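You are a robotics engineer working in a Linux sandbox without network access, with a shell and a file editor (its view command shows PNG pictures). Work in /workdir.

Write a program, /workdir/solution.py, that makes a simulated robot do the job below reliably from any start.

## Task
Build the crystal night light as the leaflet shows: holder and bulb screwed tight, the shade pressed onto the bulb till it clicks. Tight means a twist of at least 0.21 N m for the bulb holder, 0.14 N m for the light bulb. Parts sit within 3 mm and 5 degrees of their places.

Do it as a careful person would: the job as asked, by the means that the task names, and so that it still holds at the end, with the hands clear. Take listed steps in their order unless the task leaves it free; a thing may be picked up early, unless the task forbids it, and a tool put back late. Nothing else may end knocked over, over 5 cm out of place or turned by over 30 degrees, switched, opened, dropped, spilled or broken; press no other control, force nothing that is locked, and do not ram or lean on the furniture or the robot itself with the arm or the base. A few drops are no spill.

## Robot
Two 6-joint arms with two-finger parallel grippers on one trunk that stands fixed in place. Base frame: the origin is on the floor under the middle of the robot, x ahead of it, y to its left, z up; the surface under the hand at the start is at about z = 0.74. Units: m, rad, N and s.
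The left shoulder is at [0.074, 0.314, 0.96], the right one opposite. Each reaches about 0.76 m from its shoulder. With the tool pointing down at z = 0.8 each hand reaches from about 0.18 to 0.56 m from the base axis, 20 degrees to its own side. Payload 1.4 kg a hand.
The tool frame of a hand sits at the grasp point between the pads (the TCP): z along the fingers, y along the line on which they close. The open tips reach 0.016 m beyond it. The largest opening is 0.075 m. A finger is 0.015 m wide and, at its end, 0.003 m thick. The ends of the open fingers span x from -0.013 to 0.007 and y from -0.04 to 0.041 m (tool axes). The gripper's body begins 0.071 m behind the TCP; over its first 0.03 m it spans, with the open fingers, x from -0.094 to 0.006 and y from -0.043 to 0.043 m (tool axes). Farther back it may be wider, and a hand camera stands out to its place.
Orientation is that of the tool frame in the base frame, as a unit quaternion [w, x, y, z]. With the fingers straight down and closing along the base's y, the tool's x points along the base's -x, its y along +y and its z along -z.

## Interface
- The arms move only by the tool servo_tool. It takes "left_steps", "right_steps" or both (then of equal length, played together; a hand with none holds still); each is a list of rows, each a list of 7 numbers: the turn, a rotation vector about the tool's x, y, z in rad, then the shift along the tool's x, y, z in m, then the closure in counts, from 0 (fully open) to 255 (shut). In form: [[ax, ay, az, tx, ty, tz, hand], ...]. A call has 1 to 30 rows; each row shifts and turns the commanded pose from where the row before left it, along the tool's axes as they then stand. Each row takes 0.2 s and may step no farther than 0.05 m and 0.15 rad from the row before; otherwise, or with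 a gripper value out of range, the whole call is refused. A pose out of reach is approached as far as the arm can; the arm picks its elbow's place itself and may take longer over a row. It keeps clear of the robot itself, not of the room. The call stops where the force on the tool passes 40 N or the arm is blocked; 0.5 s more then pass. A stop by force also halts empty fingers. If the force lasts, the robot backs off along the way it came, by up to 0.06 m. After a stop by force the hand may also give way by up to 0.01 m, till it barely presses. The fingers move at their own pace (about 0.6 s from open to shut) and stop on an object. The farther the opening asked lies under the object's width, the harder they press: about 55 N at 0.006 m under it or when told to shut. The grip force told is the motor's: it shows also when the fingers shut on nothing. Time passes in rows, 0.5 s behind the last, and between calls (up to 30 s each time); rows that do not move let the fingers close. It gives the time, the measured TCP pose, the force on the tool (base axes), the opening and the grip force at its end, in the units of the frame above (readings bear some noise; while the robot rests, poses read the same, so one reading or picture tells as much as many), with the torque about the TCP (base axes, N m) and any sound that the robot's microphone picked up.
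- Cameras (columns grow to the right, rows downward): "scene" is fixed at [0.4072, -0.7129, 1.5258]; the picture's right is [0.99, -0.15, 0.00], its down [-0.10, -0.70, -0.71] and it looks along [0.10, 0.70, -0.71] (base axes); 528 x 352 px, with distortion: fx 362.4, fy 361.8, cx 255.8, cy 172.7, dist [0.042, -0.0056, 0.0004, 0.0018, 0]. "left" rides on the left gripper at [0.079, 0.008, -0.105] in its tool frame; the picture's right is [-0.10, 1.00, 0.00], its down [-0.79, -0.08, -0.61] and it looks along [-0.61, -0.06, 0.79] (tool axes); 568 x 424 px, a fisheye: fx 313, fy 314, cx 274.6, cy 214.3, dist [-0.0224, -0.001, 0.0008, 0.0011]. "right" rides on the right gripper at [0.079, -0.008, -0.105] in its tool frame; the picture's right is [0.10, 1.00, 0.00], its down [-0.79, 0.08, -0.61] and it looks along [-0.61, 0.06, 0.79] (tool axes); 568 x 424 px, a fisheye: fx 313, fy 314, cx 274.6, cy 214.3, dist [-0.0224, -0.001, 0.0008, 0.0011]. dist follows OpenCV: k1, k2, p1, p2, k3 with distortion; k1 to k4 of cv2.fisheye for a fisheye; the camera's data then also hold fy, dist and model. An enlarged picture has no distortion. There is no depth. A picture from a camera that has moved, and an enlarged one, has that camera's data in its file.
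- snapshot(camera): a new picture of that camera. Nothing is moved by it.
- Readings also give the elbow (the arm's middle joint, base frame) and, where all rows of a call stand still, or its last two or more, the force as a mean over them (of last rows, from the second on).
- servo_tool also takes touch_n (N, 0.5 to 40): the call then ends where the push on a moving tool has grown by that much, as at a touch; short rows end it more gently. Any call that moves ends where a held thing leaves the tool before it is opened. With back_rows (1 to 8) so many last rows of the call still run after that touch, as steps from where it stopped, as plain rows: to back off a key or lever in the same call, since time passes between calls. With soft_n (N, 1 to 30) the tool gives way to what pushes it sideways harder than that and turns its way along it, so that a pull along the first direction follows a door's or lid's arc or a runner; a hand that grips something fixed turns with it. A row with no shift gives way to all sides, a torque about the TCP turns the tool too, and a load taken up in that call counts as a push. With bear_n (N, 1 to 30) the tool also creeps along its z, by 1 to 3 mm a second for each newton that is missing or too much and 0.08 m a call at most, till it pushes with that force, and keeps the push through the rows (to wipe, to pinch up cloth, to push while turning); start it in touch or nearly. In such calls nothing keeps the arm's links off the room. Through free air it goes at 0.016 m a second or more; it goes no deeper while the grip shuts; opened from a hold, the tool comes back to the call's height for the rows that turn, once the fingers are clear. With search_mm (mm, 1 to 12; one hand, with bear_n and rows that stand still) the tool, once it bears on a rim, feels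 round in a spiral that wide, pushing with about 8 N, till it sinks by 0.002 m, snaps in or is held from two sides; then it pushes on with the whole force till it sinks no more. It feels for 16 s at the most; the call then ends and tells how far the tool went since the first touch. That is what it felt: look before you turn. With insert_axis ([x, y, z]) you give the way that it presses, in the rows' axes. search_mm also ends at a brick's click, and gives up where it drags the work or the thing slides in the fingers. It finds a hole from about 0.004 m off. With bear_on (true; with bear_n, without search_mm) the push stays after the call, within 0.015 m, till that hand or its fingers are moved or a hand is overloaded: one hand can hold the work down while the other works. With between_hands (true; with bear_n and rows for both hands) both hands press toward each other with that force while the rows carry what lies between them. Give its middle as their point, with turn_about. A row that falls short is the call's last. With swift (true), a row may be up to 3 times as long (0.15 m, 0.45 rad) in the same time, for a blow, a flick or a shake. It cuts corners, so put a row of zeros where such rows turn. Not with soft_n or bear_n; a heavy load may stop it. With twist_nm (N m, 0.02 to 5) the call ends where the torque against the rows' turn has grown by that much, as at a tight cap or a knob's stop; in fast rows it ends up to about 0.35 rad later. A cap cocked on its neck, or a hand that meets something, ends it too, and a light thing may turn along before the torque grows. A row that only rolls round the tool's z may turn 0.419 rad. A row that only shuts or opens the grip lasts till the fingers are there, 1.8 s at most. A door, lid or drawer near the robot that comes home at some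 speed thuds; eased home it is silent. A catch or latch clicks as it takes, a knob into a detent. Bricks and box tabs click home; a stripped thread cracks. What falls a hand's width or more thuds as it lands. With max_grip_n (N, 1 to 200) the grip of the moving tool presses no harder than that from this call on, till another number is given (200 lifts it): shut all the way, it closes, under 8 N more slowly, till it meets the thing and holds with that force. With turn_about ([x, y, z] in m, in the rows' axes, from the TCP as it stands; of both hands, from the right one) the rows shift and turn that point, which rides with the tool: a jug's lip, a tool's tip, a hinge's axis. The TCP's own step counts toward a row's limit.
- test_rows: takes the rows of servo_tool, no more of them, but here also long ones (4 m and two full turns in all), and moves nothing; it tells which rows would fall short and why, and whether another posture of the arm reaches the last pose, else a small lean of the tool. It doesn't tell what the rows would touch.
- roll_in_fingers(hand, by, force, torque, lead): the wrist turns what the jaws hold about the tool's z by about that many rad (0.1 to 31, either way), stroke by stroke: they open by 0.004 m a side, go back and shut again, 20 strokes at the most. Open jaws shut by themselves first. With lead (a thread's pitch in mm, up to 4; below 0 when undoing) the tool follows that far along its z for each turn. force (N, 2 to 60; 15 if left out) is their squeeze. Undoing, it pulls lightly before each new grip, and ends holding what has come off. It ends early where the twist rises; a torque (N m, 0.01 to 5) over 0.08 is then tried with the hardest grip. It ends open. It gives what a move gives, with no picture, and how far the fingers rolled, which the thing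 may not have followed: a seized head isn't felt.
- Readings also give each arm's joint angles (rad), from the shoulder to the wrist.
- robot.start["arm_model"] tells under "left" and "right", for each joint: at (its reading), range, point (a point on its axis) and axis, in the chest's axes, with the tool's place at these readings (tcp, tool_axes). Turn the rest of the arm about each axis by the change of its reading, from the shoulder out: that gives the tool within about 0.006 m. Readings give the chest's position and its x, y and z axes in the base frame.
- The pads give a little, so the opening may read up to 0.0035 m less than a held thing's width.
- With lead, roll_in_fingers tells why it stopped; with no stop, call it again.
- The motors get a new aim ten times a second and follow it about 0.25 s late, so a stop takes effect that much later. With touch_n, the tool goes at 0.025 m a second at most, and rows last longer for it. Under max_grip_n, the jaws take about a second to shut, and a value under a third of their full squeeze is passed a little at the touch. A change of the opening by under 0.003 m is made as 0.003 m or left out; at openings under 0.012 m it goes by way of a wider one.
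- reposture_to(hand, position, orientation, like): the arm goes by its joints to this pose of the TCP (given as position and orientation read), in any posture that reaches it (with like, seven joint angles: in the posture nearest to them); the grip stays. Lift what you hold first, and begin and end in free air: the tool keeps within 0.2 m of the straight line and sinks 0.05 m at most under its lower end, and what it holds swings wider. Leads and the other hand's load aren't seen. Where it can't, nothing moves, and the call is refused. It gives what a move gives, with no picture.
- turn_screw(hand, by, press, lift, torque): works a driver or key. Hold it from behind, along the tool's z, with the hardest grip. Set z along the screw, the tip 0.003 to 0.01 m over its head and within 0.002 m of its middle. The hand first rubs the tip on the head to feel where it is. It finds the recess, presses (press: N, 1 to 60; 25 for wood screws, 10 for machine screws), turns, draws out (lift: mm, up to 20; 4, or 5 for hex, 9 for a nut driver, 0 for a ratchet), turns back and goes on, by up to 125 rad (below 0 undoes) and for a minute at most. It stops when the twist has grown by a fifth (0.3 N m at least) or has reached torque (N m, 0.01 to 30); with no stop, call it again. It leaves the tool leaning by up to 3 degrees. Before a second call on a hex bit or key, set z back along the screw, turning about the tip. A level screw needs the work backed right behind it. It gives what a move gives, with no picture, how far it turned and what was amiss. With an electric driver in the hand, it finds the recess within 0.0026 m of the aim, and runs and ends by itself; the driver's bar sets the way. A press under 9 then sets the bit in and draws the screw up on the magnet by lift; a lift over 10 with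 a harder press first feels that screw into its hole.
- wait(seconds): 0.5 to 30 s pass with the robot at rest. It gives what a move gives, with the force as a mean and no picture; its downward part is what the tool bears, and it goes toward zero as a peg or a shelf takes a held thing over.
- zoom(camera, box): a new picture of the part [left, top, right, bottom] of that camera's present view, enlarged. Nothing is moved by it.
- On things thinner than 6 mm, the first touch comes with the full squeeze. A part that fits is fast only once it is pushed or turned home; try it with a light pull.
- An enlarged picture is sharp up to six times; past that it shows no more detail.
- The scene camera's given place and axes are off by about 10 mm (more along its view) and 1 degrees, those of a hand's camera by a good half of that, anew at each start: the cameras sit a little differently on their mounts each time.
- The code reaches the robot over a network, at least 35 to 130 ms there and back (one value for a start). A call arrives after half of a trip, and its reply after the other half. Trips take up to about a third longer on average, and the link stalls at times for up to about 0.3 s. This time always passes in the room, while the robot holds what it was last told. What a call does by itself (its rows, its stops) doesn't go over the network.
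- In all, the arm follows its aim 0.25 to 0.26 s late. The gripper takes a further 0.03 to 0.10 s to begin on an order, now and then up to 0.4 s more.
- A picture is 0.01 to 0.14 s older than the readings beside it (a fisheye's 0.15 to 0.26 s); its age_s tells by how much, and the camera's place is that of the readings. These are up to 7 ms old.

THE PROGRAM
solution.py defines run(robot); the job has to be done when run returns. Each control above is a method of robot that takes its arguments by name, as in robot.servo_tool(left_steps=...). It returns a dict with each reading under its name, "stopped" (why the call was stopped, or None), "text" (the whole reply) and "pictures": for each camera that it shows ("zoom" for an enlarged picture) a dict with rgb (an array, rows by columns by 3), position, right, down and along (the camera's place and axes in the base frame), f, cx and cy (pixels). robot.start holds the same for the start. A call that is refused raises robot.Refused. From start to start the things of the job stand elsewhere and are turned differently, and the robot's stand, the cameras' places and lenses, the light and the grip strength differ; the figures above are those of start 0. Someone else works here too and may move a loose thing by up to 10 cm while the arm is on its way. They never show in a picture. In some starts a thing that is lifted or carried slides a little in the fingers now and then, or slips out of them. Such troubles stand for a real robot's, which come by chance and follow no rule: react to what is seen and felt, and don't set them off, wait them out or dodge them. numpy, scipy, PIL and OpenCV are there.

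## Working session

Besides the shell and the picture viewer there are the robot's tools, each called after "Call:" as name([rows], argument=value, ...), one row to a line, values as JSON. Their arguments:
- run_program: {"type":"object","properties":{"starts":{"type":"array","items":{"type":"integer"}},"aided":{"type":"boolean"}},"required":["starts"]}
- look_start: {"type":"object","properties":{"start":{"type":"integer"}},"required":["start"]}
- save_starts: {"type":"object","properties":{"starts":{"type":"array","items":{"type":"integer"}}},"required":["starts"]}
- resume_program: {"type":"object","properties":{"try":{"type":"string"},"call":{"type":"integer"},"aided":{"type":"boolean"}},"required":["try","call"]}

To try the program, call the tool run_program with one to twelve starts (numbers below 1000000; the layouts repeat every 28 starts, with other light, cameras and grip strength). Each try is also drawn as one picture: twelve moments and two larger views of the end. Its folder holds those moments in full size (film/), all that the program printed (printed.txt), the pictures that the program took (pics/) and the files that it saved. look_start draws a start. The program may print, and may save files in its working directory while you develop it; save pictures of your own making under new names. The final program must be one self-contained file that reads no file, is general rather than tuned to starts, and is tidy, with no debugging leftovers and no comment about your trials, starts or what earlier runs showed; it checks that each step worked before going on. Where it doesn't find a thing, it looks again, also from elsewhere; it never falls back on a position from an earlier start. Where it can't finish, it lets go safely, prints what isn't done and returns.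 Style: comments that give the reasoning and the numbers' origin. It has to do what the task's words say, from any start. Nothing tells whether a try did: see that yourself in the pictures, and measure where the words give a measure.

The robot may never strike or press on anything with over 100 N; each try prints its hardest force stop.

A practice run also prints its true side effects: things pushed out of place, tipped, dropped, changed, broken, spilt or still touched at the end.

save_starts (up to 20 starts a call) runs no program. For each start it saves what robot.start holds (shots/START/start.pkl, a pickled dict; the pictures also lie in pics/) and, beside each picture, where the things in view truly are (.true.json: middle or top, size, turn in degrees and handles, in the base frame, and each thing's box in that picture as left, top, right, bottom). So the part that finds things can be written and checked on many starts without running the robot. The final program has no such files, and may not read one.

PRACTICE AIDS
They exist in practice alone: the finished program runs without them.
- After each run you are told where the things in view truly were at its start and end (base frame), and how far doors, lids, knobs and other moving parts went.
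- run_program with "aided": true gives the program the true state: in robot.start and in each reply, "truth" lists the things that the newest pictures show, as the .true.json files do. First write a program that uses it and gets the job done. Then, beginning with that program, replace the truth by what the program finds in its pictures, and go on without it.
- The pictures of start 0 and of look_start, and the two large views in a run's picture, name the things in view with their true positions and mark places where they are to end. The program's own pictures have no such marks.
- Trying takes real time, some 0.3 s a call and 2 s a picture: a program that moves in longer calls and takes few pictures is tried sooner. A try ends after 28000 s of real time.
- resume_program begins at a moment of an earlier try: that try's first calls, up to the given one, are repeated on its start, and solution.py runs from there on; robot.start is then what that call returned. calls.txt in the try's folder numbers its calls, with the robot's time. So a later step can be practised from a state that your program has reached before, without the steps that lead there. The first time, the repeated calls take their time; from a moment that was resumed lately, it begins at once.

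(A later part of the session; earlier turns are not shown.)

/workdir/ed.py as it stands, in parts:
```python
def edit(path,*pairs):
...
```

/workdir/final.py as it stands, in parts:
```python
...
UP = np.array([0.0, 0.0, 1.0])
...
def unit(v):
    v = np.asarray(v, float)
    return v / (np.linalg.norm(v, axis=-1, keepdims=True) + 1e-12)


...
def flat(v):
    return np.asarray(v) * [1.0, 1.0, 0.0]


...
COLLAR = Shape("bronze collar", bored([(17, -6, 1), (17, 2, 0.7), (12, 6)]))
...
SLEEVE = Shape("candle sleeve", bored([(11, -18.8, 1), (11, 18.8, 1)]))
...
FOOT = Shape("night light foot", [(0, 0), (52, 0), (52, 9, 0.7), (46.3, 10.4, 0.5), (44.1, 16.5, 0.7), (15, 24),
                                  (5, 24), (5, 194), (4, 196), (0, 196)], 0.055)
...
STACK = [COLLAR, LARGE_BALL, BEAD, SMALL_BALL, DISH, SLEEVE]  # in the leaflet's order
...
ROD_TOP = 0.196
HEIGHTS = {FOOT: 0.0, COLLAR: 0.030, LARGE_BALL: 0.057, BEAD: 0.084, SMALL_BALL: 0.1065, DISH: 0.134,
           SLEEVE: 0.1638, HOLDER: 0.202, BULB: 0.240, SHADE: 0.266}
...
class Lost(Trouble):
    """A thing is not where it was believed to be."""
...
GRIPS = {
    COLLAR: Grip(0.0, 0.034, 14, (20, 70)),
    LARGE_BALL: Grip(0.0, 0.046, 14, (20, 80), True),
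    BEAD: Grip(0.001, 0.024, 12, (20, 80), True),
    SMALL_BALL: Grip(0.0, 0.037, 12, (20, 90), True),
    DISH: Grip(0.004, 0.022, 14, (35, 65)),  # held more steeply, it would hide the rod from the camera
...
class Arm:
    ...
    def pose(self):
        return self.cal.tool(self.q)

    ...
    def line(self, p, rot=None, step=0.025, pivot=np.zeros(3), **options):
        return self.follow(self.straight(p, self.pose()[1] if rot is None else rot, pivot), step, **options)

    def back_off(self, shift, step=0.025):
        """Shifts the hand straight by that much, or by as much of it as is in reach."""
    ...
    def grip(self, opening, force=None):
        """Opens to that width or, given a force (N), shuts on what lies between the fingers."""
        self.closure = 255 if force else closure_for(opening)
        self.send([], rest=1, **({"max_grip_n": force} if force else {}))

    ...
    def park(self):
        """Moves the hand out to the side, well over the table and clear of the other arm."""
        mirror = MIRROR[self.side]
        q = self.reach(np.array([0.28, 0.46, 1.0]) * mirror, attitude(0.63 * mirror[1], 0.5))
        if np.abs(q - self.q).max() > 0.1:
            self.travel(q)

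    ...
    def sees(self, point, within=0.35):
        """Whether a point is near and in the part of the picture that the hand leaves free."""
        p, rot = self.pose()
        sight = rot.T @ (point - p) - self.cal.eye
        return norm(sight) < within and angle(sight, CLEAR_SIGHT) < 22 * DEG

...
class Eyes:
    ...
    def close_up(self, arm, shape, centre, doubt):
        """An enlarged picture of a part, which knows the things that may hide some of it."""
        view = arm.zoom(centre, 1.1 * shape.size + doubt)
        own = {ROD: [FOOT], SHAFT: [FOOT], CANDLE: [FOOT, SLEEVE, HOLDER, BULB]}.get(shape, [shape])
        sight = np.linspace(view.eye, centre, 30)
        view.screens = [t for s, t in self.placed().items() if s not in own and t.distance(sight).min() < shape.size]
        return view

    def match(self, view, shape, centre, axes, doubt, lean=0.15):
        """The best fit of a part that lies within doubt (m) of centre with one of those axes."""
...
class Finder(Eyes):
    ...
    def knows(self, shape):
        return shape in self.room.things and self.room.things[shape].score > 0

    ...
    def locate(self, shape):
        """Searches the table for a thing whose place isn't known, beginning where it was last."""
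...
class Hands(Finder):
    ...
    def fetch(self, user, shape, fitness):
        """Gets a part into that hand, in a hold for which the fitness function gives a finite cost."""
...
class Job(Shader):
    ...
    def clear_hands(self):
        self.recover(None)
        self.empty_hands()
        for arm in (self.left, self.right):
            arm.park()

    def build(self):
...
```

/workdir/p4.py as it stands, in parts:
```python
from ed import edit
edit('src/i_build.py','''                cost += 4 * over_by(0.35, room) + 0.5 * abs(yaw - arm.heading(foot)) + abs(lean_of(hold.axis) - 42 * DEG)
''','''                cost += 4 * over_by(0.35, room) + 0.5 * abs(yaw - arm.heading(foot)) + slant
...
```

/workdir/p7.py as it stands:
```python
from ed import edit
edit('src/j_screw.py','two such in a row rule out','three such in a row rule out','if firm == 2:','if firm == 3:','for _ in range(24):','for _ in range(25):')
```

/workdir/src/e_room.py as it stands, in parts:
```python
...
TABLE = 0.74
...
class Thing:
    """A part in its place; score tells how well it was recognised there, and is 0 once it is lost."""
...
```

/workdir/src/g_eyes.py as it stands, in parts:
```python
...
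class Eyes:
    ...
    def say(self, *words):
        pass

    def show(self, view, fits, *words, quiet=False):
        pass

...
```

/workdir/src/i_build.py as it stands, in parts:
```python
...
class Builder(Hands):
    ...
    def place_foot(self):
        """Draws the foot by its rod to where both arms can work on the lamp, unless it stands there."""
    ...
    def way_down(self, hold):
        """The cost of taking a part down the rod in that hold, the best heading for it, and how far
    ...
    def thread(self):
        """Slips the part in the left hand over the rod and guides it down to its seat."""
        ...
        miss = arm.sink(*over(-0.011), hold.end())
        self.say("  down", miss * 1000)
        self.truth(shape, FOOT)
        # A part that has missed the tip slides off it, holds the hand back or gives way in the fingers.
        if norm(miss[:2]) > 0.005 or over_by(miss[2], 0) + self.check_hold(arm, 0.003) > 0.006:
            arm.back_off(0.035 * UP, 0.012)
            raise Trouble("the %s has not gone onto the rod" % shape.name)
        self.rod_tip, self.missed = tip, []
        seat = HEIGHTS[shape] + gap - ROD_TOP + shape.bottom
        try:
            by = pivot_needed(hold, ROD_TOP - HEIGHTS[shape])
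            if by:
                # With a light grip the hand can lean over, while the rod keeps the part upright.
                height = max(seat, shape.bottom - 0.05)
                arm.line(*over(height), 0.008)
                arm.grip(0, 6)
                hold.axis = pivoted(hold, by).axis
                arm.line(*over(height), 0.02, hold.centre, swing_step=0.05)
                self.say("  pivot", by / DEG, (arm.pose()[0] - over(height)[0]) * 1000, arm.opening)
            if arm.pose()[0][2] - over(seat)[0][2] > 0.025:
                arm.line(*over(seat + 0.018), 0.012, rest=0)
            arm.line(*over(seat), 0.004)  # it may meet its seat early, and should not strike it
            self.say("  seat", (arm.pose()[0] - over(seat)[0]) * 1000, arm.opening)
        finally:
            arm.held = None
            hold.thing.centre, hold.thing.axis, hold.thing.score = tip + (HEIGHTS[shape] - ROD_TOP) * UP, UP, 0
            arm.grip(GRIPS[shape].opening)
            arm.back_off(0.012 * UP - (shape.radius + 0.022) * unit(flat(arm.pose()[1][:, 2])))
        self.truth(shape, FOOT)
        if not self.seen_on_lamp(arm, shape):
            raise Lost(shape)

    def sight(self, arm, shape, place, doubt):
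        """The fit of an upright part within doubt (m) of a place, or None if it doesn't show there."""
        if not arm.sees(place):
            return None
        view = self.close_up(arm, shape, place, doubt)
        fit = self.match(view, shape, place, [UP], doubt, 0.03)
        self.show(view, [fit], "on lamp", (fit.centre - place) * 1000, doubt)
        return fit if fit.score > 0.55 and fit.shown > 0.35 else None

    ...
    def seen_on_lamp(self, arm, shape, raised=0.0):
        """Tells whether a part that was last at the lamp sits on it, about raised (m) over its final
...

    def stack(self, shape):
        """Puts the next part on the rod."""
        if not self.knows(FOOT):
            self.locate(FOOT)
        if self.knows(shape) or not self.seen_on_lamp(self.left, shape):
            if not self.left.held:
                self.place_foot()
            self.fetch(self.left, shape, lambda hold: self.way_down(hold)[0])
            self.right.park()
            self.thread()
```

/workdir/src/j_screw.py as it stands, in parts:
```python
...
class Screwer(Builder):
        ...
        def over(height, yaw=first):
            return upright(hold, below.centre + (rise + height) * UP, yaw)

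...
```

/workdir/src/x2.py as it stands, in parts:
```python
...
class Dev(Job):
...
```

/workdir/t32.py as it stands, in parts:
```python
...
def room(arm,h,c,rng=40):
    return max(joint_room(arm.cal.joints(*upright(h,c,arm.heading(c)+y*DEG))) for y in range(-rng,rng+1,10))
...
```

```bash
cd /workdir && cat src/e0.py; echo; cat mk.sh; cat src/e26.py; cat ed.py; cat fin.py | head -60
```

```text
def experiment(j): j.build()

#!/bin/sh
export LC_ALL=C; cd /workdir; cat src/[a-w]*_*.py src/x2.py src/$1.py > solution.py; python3 -m py_compile solution.py
_sol=Dev.sight_on_lamp
def sol(s,arm,shape,place):
    f=_sol(s,arm,shape,place)
    if f:
        g=s.sight_over_last(arm,shape,place);s.say('REL',shape.name[-6:],bool(g),(g.centre-f.centre)*1000 if g else '')
    return f
Dev.sight_on_lamp=sol
def experiment(j): j.build()
def edit(path,*pairs):
    s=open(path).read()
    for a,b in zip(pairs[::2],pairs[1::2]):
        if isinstance(a,tuple):
            i=s.index(a[0]);k=s.index(a[1],i) if a[1] else len(s);assert s.count(a[0])==1,a[0];s=s[:i]+b+s[k:]
        else:
            assert s.count(a)==1,(s.count(a),a);s=s.replace(a,b)
    open(path,'w').write(s)
"""Makes the tidy program from the sources: drops the logging lines and checks for leftovers."""
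import ast,glob,re,sys
src=open('/workdir/src/head.txt').read()+''.join(open(f).read() for f in sorted(glob.glob('/workdir/src/[a-w]*_*.py')))
src=re.sub(r'    def (say|show|truth)\(self.*\n        pass\n\n','',src)
src=''.join(l for l in src.splitlines(True) if not re.match(r'\s*self\.(say|show|truth|checkpoint)\(',l))
src=src.rstrip('\n')+'\n\n\ndef run(robot):\n    Job(robot).build()\n'
src=re.sub(r'\n{4,}','\n\n\n',src)
src=re.sub(r'([^\n])\n\n(# -{20})',r'\1\n\n\n\2',src)
tree=ast.parse(src)
names=[n.id for n in ast.walk(tree) if isinstance(n,ast.Name) and isinstance(n.ctx,ast.Load)]
attrs=[n.attr for n in ast.walk(tree) if isinstance(n,ast.Attribute) and isinstance(n.ctx,ast.Load)]
for f in ast.walk(tree):
    if isinstance(f,(ast.FunctionDef,ast.ClassDef)) and f.name not in names+attrs+['run','__init__']: print('unused',f.name)
    if isinstance(f,ast.FunctionDef):
        loads={n.id for n in ast.walk(f) if isinstance(n,ast.Name) and isinstance(n.ctx,ast.Load)}
        for n in {n.id for n in ast.walk(f) if isinstance(n,ast.Name) and isinstance(n.ctx,ast.Store)}|{a.arg for a in f.args.args}:
            if n not in loads and n not in ('_','self'): print('unused in',f.name,n)
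for n in ast.walk(tree):
    if isinstance(n,ast.Attribute) and isinstance(n.ctx,ast.Store) and n.attr not in attrs: print('unused attribute',n.attr)
for s in tree.body:
    if isinstance(s,ast.Assign):
        for n in ast.walk(s):
            if isinstance(n,ast.Name) and isinstance(n.ctx,ast.Store) and n.id not in names: print('unused global',n.id)
    if isinstance(s,(ast.Import,ast.ImportFrom)):
        for a in s.names:
            if (a.asname or a.name) not in names: print('unused import',a.name)
import builtins
stores={n.id for n in ast.walk(tree) if isinstance(n,ast.Name) and isinstance(n.ctx,ast.Store)}|{n.arg for n in ast.walk(tree) if isinstance(n,ast.arg)}|{n.name for n in ast.walk(tree) if isinstance(n,(ast.FunctionDef,ast.ClassDef,ast.ExceptHandler))}|{a.asname or a.name for n in tree.body if isinstance(n,(ast.Import,ast.ImportFrom)) for a in n.names}
print('undefined',{n for n in names if n not in stores and not hasattr(builtins,n)},'leftovers',re.findall(r'\b(?:say|truth|checkpoint|traceback)\b',src))
print(len(src.splitlines()),'lines; longest',max(map(len,src.splitlines())))
open(sys.argv[1] if sys.argv[1:] else '/workdir/final.py','w').write(src)
```

```bash
cd /workdir && sed -n 60,127p src/e_room.py; grep -n "locate(FOOT)" -B3 -A8 src/k_shade.py
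```

```text
                      Box([0.02, 0.3, 0.93], [0.085, 0.08, 0.045]), Box([0.02, -0.3, 0.93], [0.085, 0.08, 0.045])]

    def add_board(self, board, studs):
        self.boards.append(board)
        for x, y, width, height in np.array(studs) * 1e-3:
            centre = board.centre + board.axes @ [x, y, (BOARD + height) / 2]
            self.studs.append(Box(centre, [width / 2, width / 2, height / 2], board.axes))

    def level(self, point):
        """Height of the surface under a point."""
        return TABLE + BOARD * any(b.outside(point) < 0 for b in self.boards)

    def rest_height(self, thing):
        """The height that a resting thing's middle must have, and how sure that is."""
        shape = thing.shape
        if shape is FOOT:
            return TABLE, 0.0005
        out = min([b.outside(thing.centre) for b in self.boards], default=1)
        if shape.radius < abs(out) and out < 0.1:
            return self.level(thing.centre) + shape.depth(thing.axis) - 0.0005, 0.0012
        return TABLE + BOARD / 2 + shape.depth(thing.axis), 0.005

    def floor_distance_at(self, thing, points):
        """Distance to the table and the boards for a hand that is guided by its view of a resting thing.

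        The calibration leaves heights off by up to 8 mm, so the floor is taken to be where the thing
        touches it, and nowhere lower.
        """
        hull = thing.hull()
        levels = TABLE + BOARD * np.any([b.outside(hull) < -0.002 for b in self.boards], 0)
        hover = np.clip(np.min(hull[:, 2] - levels), -0.01, 0.01)
        return np.minimum(self.floor_distance(points - hover * UP), points[..., 2] - hull[:, 2].min())

    def floor_distance(self, points):
        return np.min([points[..., 2] - TABLE] + [b.distance(points) for b in self.boards], 0)

    def distance(self, points, skip=()):
        """Distance to all that stands on the table and the boards."""
        others = [t for s, t in self.things.items() if s not in skip] + self.studs + self.walls
        return np.min([np.ones(points.shape[:-1])] + [t.distance(points) for t in others], 0)

    def hidden(self, thing, eyes):
        """How far something stands into the line of sight from each of those places to a thing (m)."""
        sight = thing.centre - eyes
        # The top plate of the robot's beam ends at x = 0.165, z = 0.865.
        share = np.clip((0.865 - eyes[:, 2]) / sight[:, 2], 0, 1)
        beam = over_by(0.165 + share * thing.shape.reach, eyes[:, 0] + share * sight[:, 0])
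        points = eyes + np.linspace(0.25, 0.9, 9)[:, None, None] * sight
        return np.maximum(beam, over_by(0.002, self.distance(points, [thing.shape])).max(0))


# The hand as spheres (x, y, z, radius; mm, tool axes).  A finger's y counts from its pad.
FINGER = np.array([(4.5, 1.5, 14.5, 1.5), (-4.5, 1.5, 14.5, 1.5), (4.5, 2, 6, 2.5), (-11, 2, 6, 2.5), (4, 3, -5, 3.5),
                   (-8, 3, -5, 3.5), (-20, 3, -5, 3.5), (2, 5, -20, 6), (-15, 5, -20, 6), (-32, 5, -20, 6),
                   (0, 10, -38, 10), (-28, 10, -38, 10), (-55, 10, -38, 10), (-3, 11, -56, 13),
                   (-42, 11, -56, 13), (-78, 11, -58, 13)]) * 1e-3
BODY = np.array([(x, y, -81, 16) for x in (-79, -56, -33, -9) for y in (-30, -10, 10, 30)]
                + [(-44, 0, -118, 40), (-44, 0, -160, 40), (20, 0, -118, 10), (45, 0, -118, 10),
                   (68, 0, -115, 12), (84, 0, -111, 19)]) * 1e-3
TIPS = np.tile(np.arange(len(FINGER)) < 7, 2)  # the spheres that come near the surface in a grasp


def hand_spheres(opening):
    fingers = np.r_[FINGER, FINGER]
    fingers[:, 1] = (fingers[:, 1] + opening / 2) * np.repeat([1, -1], len(FINGER))
    return np.r_[fingers, BODY]


188-        """Puts the shade on the bulb and presses it till it clicks."""
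189-        self.asides.append(self.asides.pop(0))
190-        if not self.knows(FOOT):
191:            self.locate(FOOT)
192-        arm = self.left if self.left.held else self.right
193-        if SHADE not in self.lamp and (self.knows(SHADE) or not self.seen_on_lamp(self.left, SHADE)):
194-            arm.other.park()
195-            self.fetch(arm, SHADE, lambda hold: self.way_to_press(arm, hold)[0])
196-            self.lower_shade(arm)
197-        elif not self.clicked():
198-            arm = self.retake_shade()
199-            self.lower_shade(arm)
```

```bash
cd /workdir && cat > /tmp/p.py <<'E'
from ed import edit
edit('src/i_build.py',
'''        seat = HEIGHTS[shape] + gap - ROD_TOP + shape.bottom
        try:
''','''        seat, last, keep = HEIGHTS[shape] + gap - ROD_TOP + shape.bottom, self.lamp[-1], False
        try:
''',
'''                arm.line(*over(seat + 0.018), 0.012, rest=0)
            arm.line(*over(seat), 0.004)  # it may meet its seat early, and should not strike it
            self.say("  seat", (arm.pose()[0] - over(seat)[0]) * 1000, arm.opening)
        finally:
            arm.held = None
            hold.thing.centre, hold.thing.axis, hold.thing.score = tip + (HEIGHTS[shape] - ROD_TOP) * UP, UP, 0
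            arm.grip(GRIPS[shape].opening)
            arm.back_off(0.012 * UP - (shape.radius + 0.022) * unit(flat(arm.pose()[1][:, 2])))
''','''                arm.line(*over(seat + 0.018), 0.012)
            keep = last is not FOOT and self.is_gone(arm, last, tip + (HEIGHTS[last] - ROD_TOP) * UP)
            if keep:  # someone has taken the last part off again, and that has to go on first
                self.doubt_last()
                arm.grip(0, GRIPS[shape].force)
                arm.line(*over(0.025), 0.008)
                raise Lost(last)
            arm.line(*over(seat), 0.004)  # it may meet its seat early, and should not strike it
            self.say("  seat", (arm.pose()[0] - over(seat)[0]) * 1000, arm.opening)
        finally:
            if not keep:
                arm.held = None
                hold.thing.centre, hold.thing.axis, hold.thing.score = tip + (HEIGHTS[shape] - ROD_TOP) * UP, UP, 0
                arm.grip(GRIPS[shape].opening)
                arm.back_off(0.012 * UP - (shape.radius + 0.022) * unit(flat(arm.pose()[1][:, 2])))
''',
'''    def sight(self, arm, shape, place, doubt):
''','''    def is_gone(self, arm, shape, place):
        """Whether a part's place on the rod is in view, and the part isn't there."""
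        if not arm.sees(place):
            self.say("  under: not in view", shape.name)
            return False
        view = self.close_up(arm, shape, place, 0.01)
        fit = self.match(view, shape, place, [UP], 0.01, 0.03)
        self.show(view, [fit], "under", (fit.centre - place) * 1000)
        return fit.shown > 0.35 and fit.score < 0.5

    def doubt_last(self):
        """No longer counts the last loose part to the lamp, till it is seen there again."""
        if self.lamp[-1] in STACK:
            self.room.things[self.lamp.pop()].score = 0

    def sight(self, arm, shape, place, doubt):
''',
('''    def stack(self, shape):
''',None),'''    def stack(self, shape):
        """Puts that part on the rod, and first any that belongs under it and has been taken off again."""
        if not self.knows(FOOT):
            self.locate(FOOT)
            self.doubt_last()  # the lamp may have seemed lost because that part is missing
        for part in STACK[len(self.lamp) - 1:STACK.index(shape) + 1]:
            self.right.park()
            if self.knows(part) or not self.seen_on_lamp(self.left, part):
                if not self.left.held:
                    self.place_foot()
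                self.fetch(self.left, part, lambda hold: self.way_down(hold)[0])
                self.right.park()
                self.thread()

''')
edit('src/j_screw.py',
'''        if not self.knows(FOOT):
            self.locate(FOOT)
        if shape not in self.lamp and''','''        self.stack(SLEEVE)  # nothing to do, unless the lamp has been moved or has lost its last part
        if shape not in self.lamp and''')
E
PYTHONPATH=. python3 /tmp/p.py && cat > src/e27.py <<'E'
# pretend that one part (by start) is on the rod while it still lies on the table; stop after the holder is set on
_stack=Dev.stack
def experiment(j):
    k=int(abs(j.robot.start['left_position'][0])*1e4)%6;X=STACK[k];done=[0]
    j.say('PRETEND',X.name)
    def stack(s,shape):
        if shape is X and not done[0]:
            done[0]=1
            if X is COLLAR: s.place_foot()
            s.room.things[X]=Thing(X,np.r_[s.room.things[FOOT].centre[:2],TABLE+HEIGHTS[X]],UP,0.8);s.lamp.append(X);s.say('PRETENDING',X.name);return
        _stack(s,shape)
    Dev.stack=stack
    class Done(BaseException): pass
    def steady(s): raise Done
    Dev.steady=steady
    try: j.build()
    except Done: j.clear_hands()
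E
./mk.sh e27 && grep -n "class Thing" -A8 src/e_room.py
```

```text
17:class Thing:
18-    """A part in its place; score tells how well it was recognised there, and is 0 once it is lost."""
19-
20-    def __init__(self, shape, centre, axis, score=1.0):
21-        self.shape, self.centre, self.axis = shape, np.array(centre, float), np.array(axis, float)
22-        self.score, self.mark = score, None
23-
24-    def distance(self, points):
25-        rel = points - self.centre
```

Call:
run_program(starts=[420,421,422,423,424,425,426,427,428,429,430,431], aided=true)

```text
start 420: the program ran to its end; ended at 677 s after 539 calls; force stops 0; side effects: none; picture: runs/060_start420/film.png
truly, at the start (base frame, m): night light foot middle [0.462, 0.002, 0.838], turned -28.0 degrees; bronze collar middle [0.309, 0.271, 0.746], turned 84.0 degrees; large crystal ball middle [0.505, 0.295, 0.769], turned 93.0 degrees; brass bead middle [0.348, 0.17, 0.75], turned -96.0 degrees; small crystal ball middle [0.567, 0.429, 0.758], turned 89.0 degrees; drip dish middle [0.594, 0.269, 0.759], turned 88.0 degrees; candle sleeve middle [0.459, 0.206, 0.767], turned 9.0 degrees; bulb holder middle [0.406, -0.356, 0.763], turned 60.0 degrees; light bulb middle [0.482, -0.183, 0.756], turned -77.0 degrees; small lampshade middle [0.529, -0.346, 0.795], turned -84.0 degrees; lampshade board middle [0.458, -0.344, 0.751], turned -97.0 degrees; crystal ball board middle [0.495, 0.248, 0.749], turned -96.0 degrees; folded blue t-shirt middle [0.465, -0.76, 0.771], turned -89.0 degrees; folded blue t-shirt middle [0.475, -0.755, 0.75], turned -91.0 degrees
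truly, at the end (base frame, m): night light foot middle [0.376, -0.026, 0.838], turned -32.0 degrees; bronze collar middle [0.376, -0.027, 0.77], turned 53.0 degrees; large crystal ball middle [0.376, -0.027, 0.797], turned 50.0 degrees; brass bead middle [0.376, -0.027, 0.824], turned -126.0 degrees; small crystal ball middle [0.375, -0.026, 0.846], turned 44.0 degrees; drip dish middle [0.375, -0.026, 0.874], turned 36.0 degrees; candle sleeve middle [0.375, -0.026, 0.904], turned -33.0 degrees; bulb holder middle [0.376, -0.026, 0.948], turned -175.0 degrees; light bulb middle [0.482, -0.183, 0.756], turned -77.0 degrees; small lampshade middle [0.529, -0.346, 0.795], turned -84.0 degrees; lampshade board middle [0.458, -0.344, 0.751], turned -97.0 degrees; crystal ball board middle [0.499, 0.246, 0.749], turned -95.0 degrees; folded blue t-shirt middle [0.465, -0.76, 0.771], turned -89.0 degrees; folded blue t-shirt middle [0.475, -0.755, 0.75], turned -91.0 degrees

start 421: the program ran to its end; ended at 854 s after 661 calls; force stops 0; side effects: none; picture: runs/060_start421/film.png
truly, at the start (base frame, m): night light foot middle [0.539, -0.05, 0.838], turned 137.0 degrees; bronze collar middle [0.324, 0.243, 0.754], turned -90.0 degrees; large crystal ball middle [0.372, -0.007, 0.763], turned 33.0 degrees; brass bead middle [0.4, 0.336, 0.754], turned -117.0 degrees; small crystal ball middle [0.468, 0.14, 0.764], turned -120.0 degrees; drip dish middle [0.485, 0.334, 0.759], turned 4.0 degrees; candle sleeve middle [0.614, 0.254, 0.751], turned -99.0 degrees; bulb holder middle [0.324, -0.19, 0.763], turned 150.0 degrees; light bulb middle [0.308, -0.43, 0.756], turned 36.0 degrees; small lampshade middle [0.446, -0.339, 0.795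], turned -51.0 degrees; crystal ball board middle [0.451, 0.225, 0.749], turned -98.0 degrees; lampshade board middle [0.423, -0.306, 0.751], turned -103.0 degrees
truly, at the end (base frame, m): night light foot middle [0.378, -0.086, 0.838], turned 142.0 degrees; drip dish middle [0.378, -0.086, 0.874], turned -95.0 degrees; candle sleeve middle [0.378, -0.086, 0.904], turned -118.0 degrees; bulb holder middle [0.378, -0.086, 0.948], turned 174.0 degrees; light bulb middle [0.308, -0.43, 0.756], turned 36.0 degrees; small lampshade middle [0.446, -0.339, 0.795], turned -51.0 degrees; lampshade board middle [0.423, -0.306, 0.751], turned -103.0 degrees; crystal ball board middle [0.451, 0.226, 0.749], turned -98.0 degrees; folded blue t-shirt middle [0.465, -0.76, 0.771], turned -89.0 degrees; folded blue t-shirt middle [0.475, -0.756, 0.75], turned -91.0 degrees

start 422: the program ran to its end; ended at 731 s after 640 calls; force stops 0; side effects: none; picture: runs/060_start422/film.png
truly, at the start (base frame, m): night light foot middle [0.456, 0.031, 0.838], turned -136.0 degrees; bronze collar middle [0.511, 0.411, 0.751], turned 48.0 degrees; large crystal ball middle [0.387, 0.209, 0.769], turned -176.0 degrees; brass bead middle [0.279, 0.359, 0.754], turned -163.0 degrees; small crystal ball middle [0.514, 0.24, 0.764], turned 0.0 degrees; drip dish middle [0.342, 0.411, 0.759], turned 62.0 degrees; candle sleeve middle [0.303, 0.319, 0.767], turned -35.0 degrees; bulb holder middle [0.396, -0.114, 0.763], turned -58.0 degrees; light bulb middle [0.327, -0.314, 0.764], turned 14.0 degrees; small lampshade middle [0.504, -0.167, 0.793], turned 178.0 degrees; crystal ball board middle [0.397, 0.303, 0.749], turned -74.0 degrees; lampshade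 board middle [0.377, -0.223, 0.751], turned -105.0 degrees; night light leaflet middle [0.691, -0.062, 0.873], turned -89.0 degrees
truly, at the end (base frame, m): night light foot middle [0.356, -0.012, 0.838], turned -129.0 degrees; bronze collar middle [0.357, -0.012, 0.77], turned -16.0 degrees; large crystal ball middle [0.357, -0.012, 0.797], turned 156.0 degrees; brass bead middle [0.357, -0.012, 0.824], turned -144.0 degrees; small crystal ball middle [0.357, -0.012, 0.846], turned -62.0 degrees; drip dish middle [0.356, -0.012, 0.874], turned -2.0 degrees; candle sleeve middle [0.356, -0.012, 0.904], turned -154.0 degrees; bulb holder middle [0.356, -0.012, 0.947], turned -161.0 degrees; light bulb middle [0.327, -0.314, 0.764], turned 14.0 degrees; small lampshade middle [0.504, -0.167, 0.793], turned 178.0 degrees; crystal ball board middle [0.396, 0.303, 0.749], turned -74.0 degrees; folded blue t-shirt middle [0.415, -0.66, 0.771], turned -89.0 degrees; folded blue t-shirt middle [0.425, -0.655, 0.75], turned -91.0 degrees; lampshade board middle [0.377, -0.223, 0.751], turned -105.0 degrees

start 423: the program ran to its end; ended at 609 s after 484 calls; force stops 0; side effects: none; picture: runs/060_start423/film.png
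truly, at the start (base frame, m): night light foot middle [0.609, -0.047, 0.838], turned 150.0 degrees; bronze collar middle [0.614, 0.348, 0.754], turned -160.0 degrees; large crystal ball middle [0.389, 0.314, 0.769], turned -118.0 degrees; brass bead middle [0.526, 0.118, 0.746], turned -21.0 degrees; small crystal ball middle [0.379, 0.254, 0.764], turned -10.0 degrees; drip dish middle [0.64, 0.192, 0.757], turned 72.0 degrees; candle sleeve middle [0.527, 0.373, 0.767], turned -43.0 degrees; bulb holder middle [0.399, -0.29, 0.763], turned -33.0 degrees; light bulb middle [0.42, -0.422, 0.764], turned 64.0 degrees; small lampshade middle [0.594, -0.289, 0.795], turned 50.0 degrees; crystal ball board middle [0.515, 0.29, 0.749], turned -99.0 degrees; lampshade board middle [0.517, -0.319, 0.751], turned -92.0 degrees
truly, at the end (base frame, m): night light foot middle [0.409, -0.068, 0.838], turned 156.0 degrees; bronze collar middle [0.409, -0.069, 0.77], turned 145.0 degrees; large crystal ball middle [0.409, -0.069, 0.797], turned -154.0 degrees; brass bead middle [0.409, -0.069, 0.824], turned -106.0 degrees; small crystal ball middle [0.409, -0.069, 0.846], turned -44.0 degrees; drip dish middle [0.408, -0.068, 0.874], turned 34.0 degrees; candle sleeve middle [0.408, -0.069, 0.904], turned -97.0 degrees; bulb holder middle [0.409, -0.068, 0.948], turned 178.0 degrees; light bulb middle [0.42, -0.422, 0.764], turned 64.0 degrees; small lampshade middle [0.594, -0.289, 0.795], turned 50.0 degrees; lampshade board middle [0.517, -0.319, 0.751], turned -92.0 degrees; crystal ball board middle [0.515, 0.29, 0.749], turned -99.0 degrees; folded blue t-shirt middle [0.515, -0.759, 0.771], turned -89.0 degrees

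start 424: the program ran to its end; ended at 593 s after 501 calls; force stops 0; side effects: none; picture: runs/060_start424/film.png
truly, at the start (base frame, m): night light foot middle [0.47, 0.04, 0.838], turned 76.0 degrees; bronze collar middle [0.477, 0.427, 0.753], turned -126.0 degrees; large crystal ball middle [0.364, 0.453, 0.769], turned 14.0 degrees; brass bead middle [0.27, 0.211, 0.746], turned 66.0 degrees; small crystal ball middle [0.302, 0.296, 0.764], turned -133.0 degrees; drip dish middle [0.291, 0.37, 0.759], turned -92.0 degrees; candle sleeve middle [0.316, 0.222, 0.751], turned -3.0 degrees; bulb holder middle [0.216, -0.317, 0.755], turned 134.0 degrees; light bulb middle [0.218, -0.153, 0.761], turned 92.0 degrees; small lampshade middle [0.399, -0.266, 0.795], turned 106.0 degrees; crystal ball board middle [0.341, 0.368, 0.749], turned -92.0 degrees; lampshade board middle [0.367, -0.184, 0.751], turned -78.0 degrees; folded blue t-shirt middle [0.365, -0.66, 0.771], turned -89.0 degrees; folded blue t-shirt middle [0.375, -0.655, 0.75], turned -91.0 degrees
truly, at the end (base frame, m): night light foot middle [0.327, 0.028, 0.838], turned 66.0 degrees; bronze collar middle [0.327, 0.029, 0.77], turned 144.0 degrees; large crystal ball middle [0.327, 0.028, 0.797], turned -69.0 degrees; brass bead middle [0.328, 0.028, 0.824], turned -38.0 degrees; small crystal ball middle [0.327, 0.028, 0.846], turned -147.0 degrees; drip dish middle [0.327, 0.028, 0.874], turned 141.0 degrees; candle sleeve middle [0.327, 0.028, 0.904], turned -60.0 degrees; bulb holder middle [0.327, 0.028, 0.948], turned -166.0 degrees; light bulb middle [0.218, -0.153, 0.761], turned 92.0 degrees; small lampshade middle [0.399, -0.266, 0.795], turned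 106.0 degrees; crystal ball board middle [0.34, 0.368, 0.749], turned -92.0 degrees; folded blue t-shirt middle [0.365, -0.66, 0.771], turned -89.0 degrees; folded blue t-shirt middle [0.375, -0.655, 0.75], turned -91.0 degrees; lampshade board middle [0.367, -0.184, 0.751], turned -78.0 degrees

start 425: the program ran to its end; ended at 570 s after 488 calls; force stops 0; side effects: none; picture: runs/060_start425/film.png
truly, at the start (base frame, m): night light foot middle [0.426, 0.094, 0.838], turned 46.0 degrees; bronze collar middle [0.524, 0.394, 0.754], turned -17.0 degrees; large crystal ball middle [0.447, 0.344, 0.769], turned -70.0 degrees; brass bead middle [0.293, 0.43, 0.754], turned -107.0 degrees; small crystal ball middle [0.48, 0.259, 0.764], turned 177.0 degrees; drip dish middle [0.26, 0.224, 0.755], turned 35.0 degrees; candle sleeve middle [0.384, 0.426, 0.767], turned 55.0 degrees; bulb holder middle [0.319, -0.328, 0.763], turned 21.0 degrees; light bulb middle [0.273, -0.223, 0.764], turned -134.0 degrees; small lampshade middle [0.414, -0.114, 0.795], turned -111.0 degrees; crystal ball board middle [0.4, 0.344, 0.749], turned -88.0 degrees; lampshade board middle [0.375, -0.213, 0.751], turned -83.0 degrees
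truly, at the end (base frame, m): night light foot middle [0.33, 0.019, 0.838], turned 33.0 degrees; bronze collar middle [0.33, 0.018, 0.77], turned -112.0 degrees; large crystal ball middle [0.331, 0.018, 0.797], turned -94.0 degrees; brass bead middle [0.331, 0.019, 0.824], turned 138.0 degrees; small crystal ball middle [0.331, 0.019, 0.846], turned 131.0 degrees; drip dish middle [0.33, 0.019, 0.874], turned 78.0 degrees; candle sleeve middle [0.331, 0.018, 0.904], turned -23.0 degrees; bulb holder middle [0.33, 0.019, 0.947], turned -175.0 degrees; light bulb middle [0.273, -0.223, 0.764], turned -134.0 degrees; small lampshade middle [0.414, -0.114, 0.795], turned -111.0 degrees; crystal ball board middle [0.401, 0.344, 0.749], turned -88.0 degrees; folded blue t-shirt middle [0.415, -0.66, 0.771], turned -89.0 degrees; folded blue t-shirt middle [0.425, -0.656, 0.75], turned -91.0 degrees; lampshade board middle [0.375, -0.213, 0.751], turned -83.0 degrees

start 426: the program ran to its end; ended at 631 s after 534 calls; force stops 0; side effects: none; picture: runs/060_start426/film.png
truly, at the start (base frame, m): night light foot middle [0.414, 0.052, 0.838], turned -141.0 degrees; bronze collar middle [0.234, 0.376, 0.753], turned -5.0 degrees; large crystal ball middle [0.387, 0.303, 0.769], turned -88.0 degrees; brass bead middle [0.244, 0.471, 0.75], turned 40.0 degrees; small crystal ball middle [0.481, 0.273, 0.764], turned 20.0 degrees; drip dish middle [0.316, 0.343, 0.759], turned -93.0 degrees; candle sleeve middle [0.362, 0.228, 0.767], turned 143.0 degrees; bulb holder middle [0.285, -0.35, 0.755], turned 178.0 degrees; light bulb middle [0.21, -0.229, 0.763], turned 159.0 degrees; small lampshade middle [0.39, -0.279, 0.795], turned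 -168.0 degrees; crystal ball board middle [0.366, 0.341, 0.749], turned -93.0 degrees; lampshade board middle [0.322, -0.19, 0.751], turned -77.0 degrees; night light leaflet middle [0.689, 0.156, 0.873], turned -74.0 degrees
truly, at the end (base frame, m): night light foot middle [0.331, 0.011, 0.838], turned -145.0 degrees; bronze collar middle [0.332, 0.011, 0.77], turned -84.0 degrees; large crystal ball middle [0.332, 0.011, 0.797], turned -156.0 degrees; drip dish middle [0.331, 0.011, 0.874], turned -99.0 degrees; candle sleeve middle [0.331, 0.011, 0.904], turned 117.0 degrees; bulb holder middle [0.331, 0.011, 0.948], turned -154.0 degrees; light bulb middle [0.21, -0.229, 0.763], turned 159.0 degrees; small lampshade middle [0.39, -0.279, 0.795], turned -168.0 degrees; crystal ball board middle [0.365, 0.339, 0.749], turned -93.0 degrees; folded blue t-shirt middle [0.365, -0.66, 0.771], turned -89.0 degrees; folded blue t-shirt middle [0.375, -0.655, 0.75], turned -91.0 degrees; lampshade board middle [0.322, -0.19, 0.751], turned -77.0 degrees

start 427: the program ran to its end; ended at 612 s after 508 calls; force stops 0; side effects: none; picture: runs/060_start427/film.png
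truly, at the start (base frame, m): night light foot middle [0.401, 0.144, 0.838], turned -39.0 degrees; bronze collar middle [0.522, 0.265, 0.751], turned -33.0 degrees; large crystal ball middle [0.532, 0.389, 0.769], turned 18.0 degrees; brass bead middle [0.39, 0.456, 0.754], turned -83.0 degrees; small crystal ball middle [0.466, 0.42, 0.764], turned 116.0 degrees; drip dish middle [0.265, 0.291, 0.757], turned 137.0 degrees; candle sleeve middle [0.256, 0.504, 0.759], turned 39.0 degrees; bulb holder middle [0.399, -0.094, 0.763], turned -1.0 degrees; light bulb middle [0.304, -0.207, 0.764], turned 63.0 degrees; small lampshade middle [0.504, -0.234, 0.795], turned 36.0 degrees; crystal ball board middle [0.403, 0.394, 0.749], turned -89.0 degrees; lampshade board middle [0.383, -0.183, 0.751], turned -89.0 degrees
truly, at the end (base frame, m): night light foot middle [0.316, 0.028, 0.838], turned -39.0 degrees; bronze collar middle [0.316, 0.028, 0.77], turned -27.0 degrees; large crystal ball middle [0.316, 0.028, 0.797], turned -64.0 degrees; drip dish middle [0.316, 0.029, 0.874], turned 173.0 degrees; candle sleeve middle [0.316, 0.029, 0.904], turned -121.0 degrees; bulb holder middle [0.316, 0.028, 0.948], turned -174.0 degrees; light bulb middle [0.304, -0.207, 0.764], turned 63.0 degrees; small lampshade middle [0.504, -0.234, 0.795], turned 36.0 degrees; crystal ball board middle [0.404, 0.394, 0.749], turned -89.0 degrees; folded blue t-shirt middle [0.415, -0.61, 0.771], turned -89.0 degrees; folded blue t-shirt middle [0.425, -0.606, 0.75], turned -91.0 degrees; lampshade board middle [0.383, -0.183, 0.751], turned -89.0 degrees

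start 428: the program ran to its end; ended at 606 s after 502 calls; force stops 0; side effects: none; picture: runs/060_start428/film.png
truly, at the start (base frame, m): night light foot middle [0.53, 0.094, 0.838], turned -116.0 degrees; bronze collar middle [0.535, 0.335, 0.754], turned -48.0 degrees; large crystal ball middle [0.451, 0.425, 0.769], turned -22.0 degrees; brass bead middle [0.399, 0.213, 0.754], turned 62.0 degrees; small crystal ball middle [0.368, 0.277, 0.764], turned -73.0 degrees; drip dish middle [0.275, 0.381, 0.757], turned -95.0 degrees; candle sleeve middle [0.541, 0.258, 0.767], turned 160.0 degrees; bulb holder middle [0.282, -0.124, 0.763], turned -94.0 degrees; light bulb middle [0.415, -0.092, 0.764], turned 97.0 degrees; small lampshade middle [0.416, -0.19, 0.795], turned -22.0 degrees; crystal ball board middle [0.416, 0.314, 0.749], turned -87.0 degrees; lampshade board middle [0.39, -0.127, 0.751], turned -95.0 degrees; folded blue t-shirt middle [0.415, -0.66, 0.771], turned -89.0 degrees; folded blue t-shirt middle [0.425, -0.656, 0.75], turned -91.0 degrees
truly, at the end (base frame, m): night light foot middle [0.311, 0.072, 0.838], turned -118.0 degrees; bronze collar middle [0.31, 0.071, 0.77], turned -128.0 degrees; large crystal ball middle [0.31, 0.072, 0.797], turned -135.0 degrees; brass bead middle [0.311, 0.071, 0.824], turned 1.0 degrees; small crystal ball middle [0.311, 0.072, 0.846], turned 19.0 degrees; drip dish middle [0.31, 0.072, 0.874], turned 127.0 degrees; candle sleeve middle [0.311, 0.071, 0.904], turned 119.0 degrees; bulb holder middle [0.311, 0.072, 0.947], turned -170.0 degrees; light bulb middle [0.415, -0.092, 0.764], turned 97.0 degrees; small lampshade middle [0.416, -0.19, 0.795], turned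 -22.0 degrees; crystal ball board middle [0.417, 0.319, 0.749], turned -87.0 degrees; folded blue t-shirt middle [0.415, -0.66, 0.771], turned -89.0 degrees; folded blue t-shirt middle [0.425, -0.656, 0.75], turned -91.0 degrees; lampshade board middle [0.39, -0.127, 0.751], turned -95.0 degrees

start 429: the program ran to its end; ended at 587 s after 501 calls; force stops 0; side effects: none; picture: runs/060_start429/film.png
truly, at the start (base frame, m): night light foot middle [0.33, -0.121, 0.838], turned -75.0 degrees; bronze collar middle [0.461, 0.168, 0.754], turned 0.0 degrees; large crystal ball middle [0.457, 0.239, 0.769], turned -45.0 degrees; brass bead middle [0.409, 0.056, 0.746], turned 2.0 degrees; small crystal ball middle [0.27, 0.201, 0.764], turned -24.0 degrees; drip dish middle [0.485, 0.062, 0.753], turned -40.0 degrees; candle sleeve middle [0.432, 0.347, 0.751], turned -178.0 degrees; bulb holder middle [0.236, -0.482, 0.763], turned 166.0 degrees; light bulb middle [0.451, -0.458, 0.764], turned 154.0 degrees; small lampshade middle [0.49, -0.246, 0.791], turned -83.0 degrees; crystal ball board middle [0.344, 0.202, 0.749], turned -90.0 degrees; lampshade board middle [0.35, -0.37, 0.751], turned -90.0 degrees; folded blue t-shirt middle [0.365, -0.81, 0.771], turned -89.0 degrees; folded blue t-shirt middle [0.375, -0.805, 0.75], turned -91.0 degrees; night light leaflet middle [0.703, -0.006, 0.873], turned -87.0 degrees
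truly, at the end (base frame, m): night light foot middle [0.337, -0.096, 0.838], turned -77.0 degrees; bronze collar middle [0.338, -0.096, 0.77], turned -42.0 degrees; large crystal ball middle [0.337, -0.096, 0.797], turned -101.0 degrees; brass bead middle [0.337, -0.096, 0.824], turned -11.0 degrees; small crystal ball middle [0.337, -0.096, 0.846], turned -12.0 degrees; drip dish middle [0.338, -0.097, 0.874], turned -45.0 degrees; candle sleeve middle [0.338, -0.096, 0.904], turned 111.0 degrees; bulb holder middle [0.337, -0.096, 0.948], turned 180.0 degrees; light bulb middle [0.451, -0.458, 0.764], turned 154.0 degrees; small lampshade middle [0.49, -0.246, 0.791], turned -83.0 degrees; lampshade board middle [0.35, -0.37, 0.751], turned -90.0 degrees; crystal ball board middle [0.344, 0.202, 0.749], turned -90.0 degrees; folded blue t-shirt middle [0.365, -0.81, 0.771], turned -89.0 degrees; folded blue t-shirt middle [0.375, -0.805, 0.75], turned -91.0 degrees

start 430: the program ran to its end; ended at 575 s after 499 calls; force stops 0; side effects: none; picture: runs/060_start430/film.png
truly, at the start (base frame, m): night light foot middle [0.409, -0.141, 0.838], turned -23.0 degrees; bronze collar middle [0.555, 0.257, 0.754], turned 80.0 degrees; large crystal ball middle [0.335, 0.447, 0.761], turned 161.0 degrees; brass bead middle [0.452, 0.099, 0.754], turned 105.0 degrees; small crystal ball middle [0.536, 0.376, 0.756], turned -12.0 degrees; drip dish middle [0.313, 0.204, 0.752], turned -69.0 degrees; candle sleeve middle [0.433, 0.225, 0.767], turned 102.0 degrees; bulb holder middle [0.331, -0.446, 0.763], turned 122.0 degrees; light bulb middle [0.382, -0.365, 0.764], turned -34.0 degrees; small lampshade middle [0.497, -0.439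, 0.795], turned -51.0 degrees; lampshade board middle [0.453, -0.371, 0.751], turned -99.0 degrees; crystal ball board middle [0.473, 0.193, 0.749], turned -86.0 degrees
truly, at the end (base frame, m): night light foot middle [0.36, -0.099, 0.838], turned -25.0 degrees; bronze collar middle [0.36, -0.099, 0.77], turned 29.0 degrees; large crystal ball middle [0.36, -0.099, 0.797], turned 79.0 degrees; candle sleeve middle [0.361, -0.099, 0.904], turned 52.0 degrees; bulb holder middle [0.36, -0.099, 0.948], turned 171.0 degrees; light bulb middle [0.382, -0.365, 0.764], turned -34.0 degrees; small lampshade middle [0.497, -0.439, 0.795], turned -51.0 degrees; lampshade board middle [0.453, -0.371, 0.751], turned -99.0 degrees; crystal ball board middle [0.473, 0.193, 0.749], turned -86.0 degrees

start 431: the program ran to its end; ended at 673 s after 588 calls; force stops 0; side effects: none; picture: runs/060_start431/film.png
truly, at the start (base frame, m): night light foot middle [0.378, -0.013, 0.838], turned -154.0 degrees; bronze collar middle [0.313, 0.156, 0.752], turned 87.0 degrees; large crystal ball middle [0.38, 0.375, 0.769], turned 69.0 degrees; brass bead middle [0.507, 0.383, 0.754], turned 167.0 degrees; small crystal ball middle [0.501, 0.203, 0.764], turned -78.0 degrees; drip dish middle [0.269, 0.347, 0.759], turned -67.0 degrees; candle sleeve middle [0.26, 0.174, 0.767], turned 7.0 degrees; bulb holder middle [0.344, -0.391, 0.763], turned 24.0 degrees; light bulb middle [0.38, -0.222, 0.764], turned 64.0 degrees; small lampshade middle [0.51, -0.23, 0.794], turned 69.0 degrees; crystal ball board middle [0.382, 0.281, 0.749], turned -90.0 degrees; lampshade board middle [0.386, -0.286, 0.751], turned -96.0 degrees; folded blue t-shirt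 middle [0.415, -0.71, 0.771], turned -89.0 degrees; folded blue t-shirt middle [0.425, -0.706, 0.75], turned -91.0 degrees
truly, at the end (base frame, m): night light foot middle [0.346, -0.084, 0.838], turned -92.0 degrees; bronze collar middle [0.346, -0.084, 0.77], turned -179.0 degrees; large crystal ball middle [0.345, -0.084, 0.797], turned 91.0 degrees; brass bead middle [0.345, -0.084, 0.824], turned 178.0 degrees; small crystal ball middle [0.346, -0.084, 0.846], turned -49.0 degrees; drip dish middle [0.346, -0.084, 0.874], turned 33.0 degrees; candle sleeve middle [0.346, -0.084, 0.904], turned 50.0 degrees; bulb holder middle [0.346, -0.084, 0.948], turned -72.0 degrees; light bulb middle [0.379, -0.237, 0.764], turned 39.0 degrees; small lampshade middle [0.532, -0.234, 0.793], turned 70.0 degrees; lampshade board middle [0.387, -0.294, 0.751], turned -96.0 degrees; crystal ball board middle [0.382, 0.282, 0.749], turned -90.0 degrees; folded blue t-shirt middle [0.415, -0.71, 0.771], turned -89.0 degrees; folded blue t-shirt middle [0.425, -0.706, 0.75], turned -91.0 degrees
```

```bash
cd /workdir; for r in runs/060_*; do echo "$r: $(grep -h 'PRETEND ' $r/log.txt | cut -d' ' -f3-) | $(grep -h ' under' $r/log.txt | sed -E 's/^[0-9]+ +(#[0-9]+ )?//; s/ under.*\[/ [/; s/ +/ /g' | cut -c1-40 | tr '\n' ';')"; grep -h "TROUBLE\|STOP\|HEARD" $r/log.txt | cut -c1-110 | sed 's/^/      /'; done
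```

```text
runs/060_start420: bronze collar | collar 0.25/0.93 [-12.1 -5.5 4.1];collar 0.80/0.75 [ 4.7 -8. -7. ];l ball 0.79/0.80 [ 6.2 -7.9 -5.3];s bead 0.87/0.84 [ 3.6 -6. -3.6];l ball 0.73/1.00 [ 0.9 -1.6 -0.6];p dish 0.81/0.95 [-0.2 -0.4 -1. ];
      159 TROUBLE the bronze collar is not where it was
runs/060_start421: drip dish | collar 0.87/0.94 [-1.5 3.5 4.3];l ball 0.80/0.92 [-4.1 5. 4.6];s bead 0.92/0.89 [-2.9 4.2 2.2];p dish 0.15/0.85 [ 13.5 6.9 -15.8];l ball 0.81/0.90 [-2. 2.5 0.3];p dish 0.79/0.95 [-1.3 2.8 0.5];
      528 TROUBLE a pose is out of the left arm's reach
      640 TROUBLE the drip dish is not where it was
runs/060_start422: drip dish | collar 0.85/0.94 [-3.6 2.4 2.9];l ball 0.81/0.91 [-3.6 2.7 3.1];s bead 0.84/0.84 [-0.8 -2.1 2. ];p dish 0.16/0.88 [-2.6 -6.9 7.3];l ball 0.76/0.88 [-1.1 1.3 0.8];p dish 0.77/0.96 [-1.1 0.4 0.9];
      337 TROUBLE the small crystal ball has not gone onto the rod
      433 TROUBLE the drip dish is not where it was
        STOP stopped in row 8 (left hand): the held thing left the tool; the commanded pose is now the measured one
        HEARD thud
      539 TROUBLE the drip dish is not where it was
      599 TROUBLE the drip dish has not gone onto the rod
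runs/060_start423: brass bead | collar 0.87/0.93 [-6.3 4.6 2.6];s bead 0.31/0.98 [ 1.3 11.9 2.9];l ball 0.81/0.92 [-5.4 3. 3. ];s bead 0.88/0.88 [-3.5 2.8 2.1];l ball 0.80/0.89 [-2.4 0.8 0.2];p dish 0.80/0.95 [-2. 1.6 0.8];
      284 TROUBLE the brass bead is not where it was
        STOP stopped in row 5 (left hand): the held thing left the tool; the commanded pose is now the measured one
      348 TROUBLE the brass bead is not where it was
runs/060_start424: bronze collar | collar 0.27/0.93 [-9.4 1.1 9.8];collar 0.78/0.75 [-0.3 -3.2 -4.2];l ball 0.81/0.89 [ 3.1 -6. -3.3];s bead 0.94/0.78 [ 3.1 -4.7 -1.9];l ball 0.76/1.00 [ 1. -2.4 -0. ];p dish 0.78/0.98 [ 0.5 -1.7 1.3];
      164 TROUBLE the bronze collar is not where it was
runs/060_start425: bronze collar | collar 0.27/1.00 [ 7.9 13.1 -0.6];collar 0.83/0.94 [-2.9 0.6 2.9];l ball 0.76/0.89 [-2.2 -0.6 -0. ];s bead 0.86/0.93 [-1.8 0.5 0.8];l ball 0.84/0.89 [-1. -0.5 0.5];p dish 0.81/0.96 [-0.9 0.3 1.2];
      174 TROUBLE the bronze collar is not where it was
runs/060_start426: small crystal ball | collar 0.82/0.98 [ 2.1 -3. -2.5];l ball 0.88/0.91 [ 1.8 -3.6 -1.9];l ball 0.20/0.91 [ -2.7 -17.1 3.6];s bead 0.85/0.99 [ 2.2 -1.9 -1.1];l ball 0.83/0.94 [ 0.8 -1.3 -0.4];p dish 0.80/0.92 [-0.3 -0.3 0.4];
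      373 TROUBLE the small crystal ball is not where it was
runs/060_start427: large crystal ball | l ball 0.26/0.89 [-10.8 -9.5 8.7];collar 0.75/0.66 [ 6. -5. -7.8];l ball 0.76/0.88 [ 3.5 -4.3 -3.9];s bead 0.92/0.79 [ 3.2 -5.8 -3.6];l ball 0.78/0.96 [ 0.6 -3.6 -1.1];p dish 0.77/0.99 [ 1.1 -1. -0.3];
      222 TROUBLE the large crystal ball is not where it was
        STOP stopped in row 12 (left hand): the held thing left the tool; the commanded pose is now the measured one
      230 TROUBLE the brass bead is not where it was
        STOP stopped in row 7 (left hand): the held thing left the tool; the commanded pose is now the measured one
        HEARD thud
      337 TROUBLE the brass bead is not where it was
runs/060_start428: brass bead | collar 0.74/0.68 [ 3.4 -2.1 -5.8];s bead 0.25/1.00 [-8.8 12. 4.6];l ball 0.73/0.87 [ 2.8 -1.1 -3.3];s bead 0.80/0.94 [ 3.2 -2.7 -2.4];l ball 0.80/0.94 [ 0.7 -1.7 -1. ];p dish 0.81/0.95 [ 0. -0.6 -0.1];
      281 TROUBLE the brass bead is not where it was
runs/060_start429: bronze collar | collar 0.26/0.94 [ 8. 7.7 -0.1];collar 0.84/0.94 [-1.2 2.2 2. ];l ball 0.81/0.92 [-1.5 2.9 1.5];s bead 0.86/0.87 [-2.2 0.9 -0.3];l ball 0.69/0.94 [-1.3 -0.5 -0.1];p dish 0.77/0.96 [-2.1 -0.4 0.8];
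      154 TROUBLE the bronze collar is not where it was
        STOP stopped in row 5 (right hand): the held thing left the tool; the commanded pose is now the measured one
      523 TROUBLE the bulb holder is not where it was
runs/060_start430: drip dish | collar 0.87/0.94 [-2.7 -1.6 -1.4];l ball 0.88/0.91 [-2.1 -0.7 -0.2];s bead 0.88/0.93 [-1.5 -1.7 -0.5];p dish 0.21/0.91 [ 7.2 0.1 10.7];l ball 0.79/0.94 [-1.2 -0.6 0.2];p dish 0.70/0.96 [-1.3 0.3 1.3];
      387 TROUBLE the drip dish is not where it was
runs/060_start431: candle sleeve | collar 0.86/0.92 [-0.7 -1.6 -3. ];l ball 0.86/0.92 [-0.4 -1.6 -1.5];s bead 0.85/0.99 [ 1. -1.9 -0.6];l ball 0.74/0.97 [ 0.1 -1.2 -0.4];p dish 0.77/0.98 [-0.5 -0.5 0.5];
      433 TROUBLE the bulb holder has not gone onto its thread
      473 TROUBLE the bulb holder has not gone onto its thread
        STOP stopped in row 14 (right hand): the held thing left the tool; the commanded pose is now the measured on
      483 TROUBLE the bulb holder is not where it was
      515 TROUBLE the night light foot is not where it was
```

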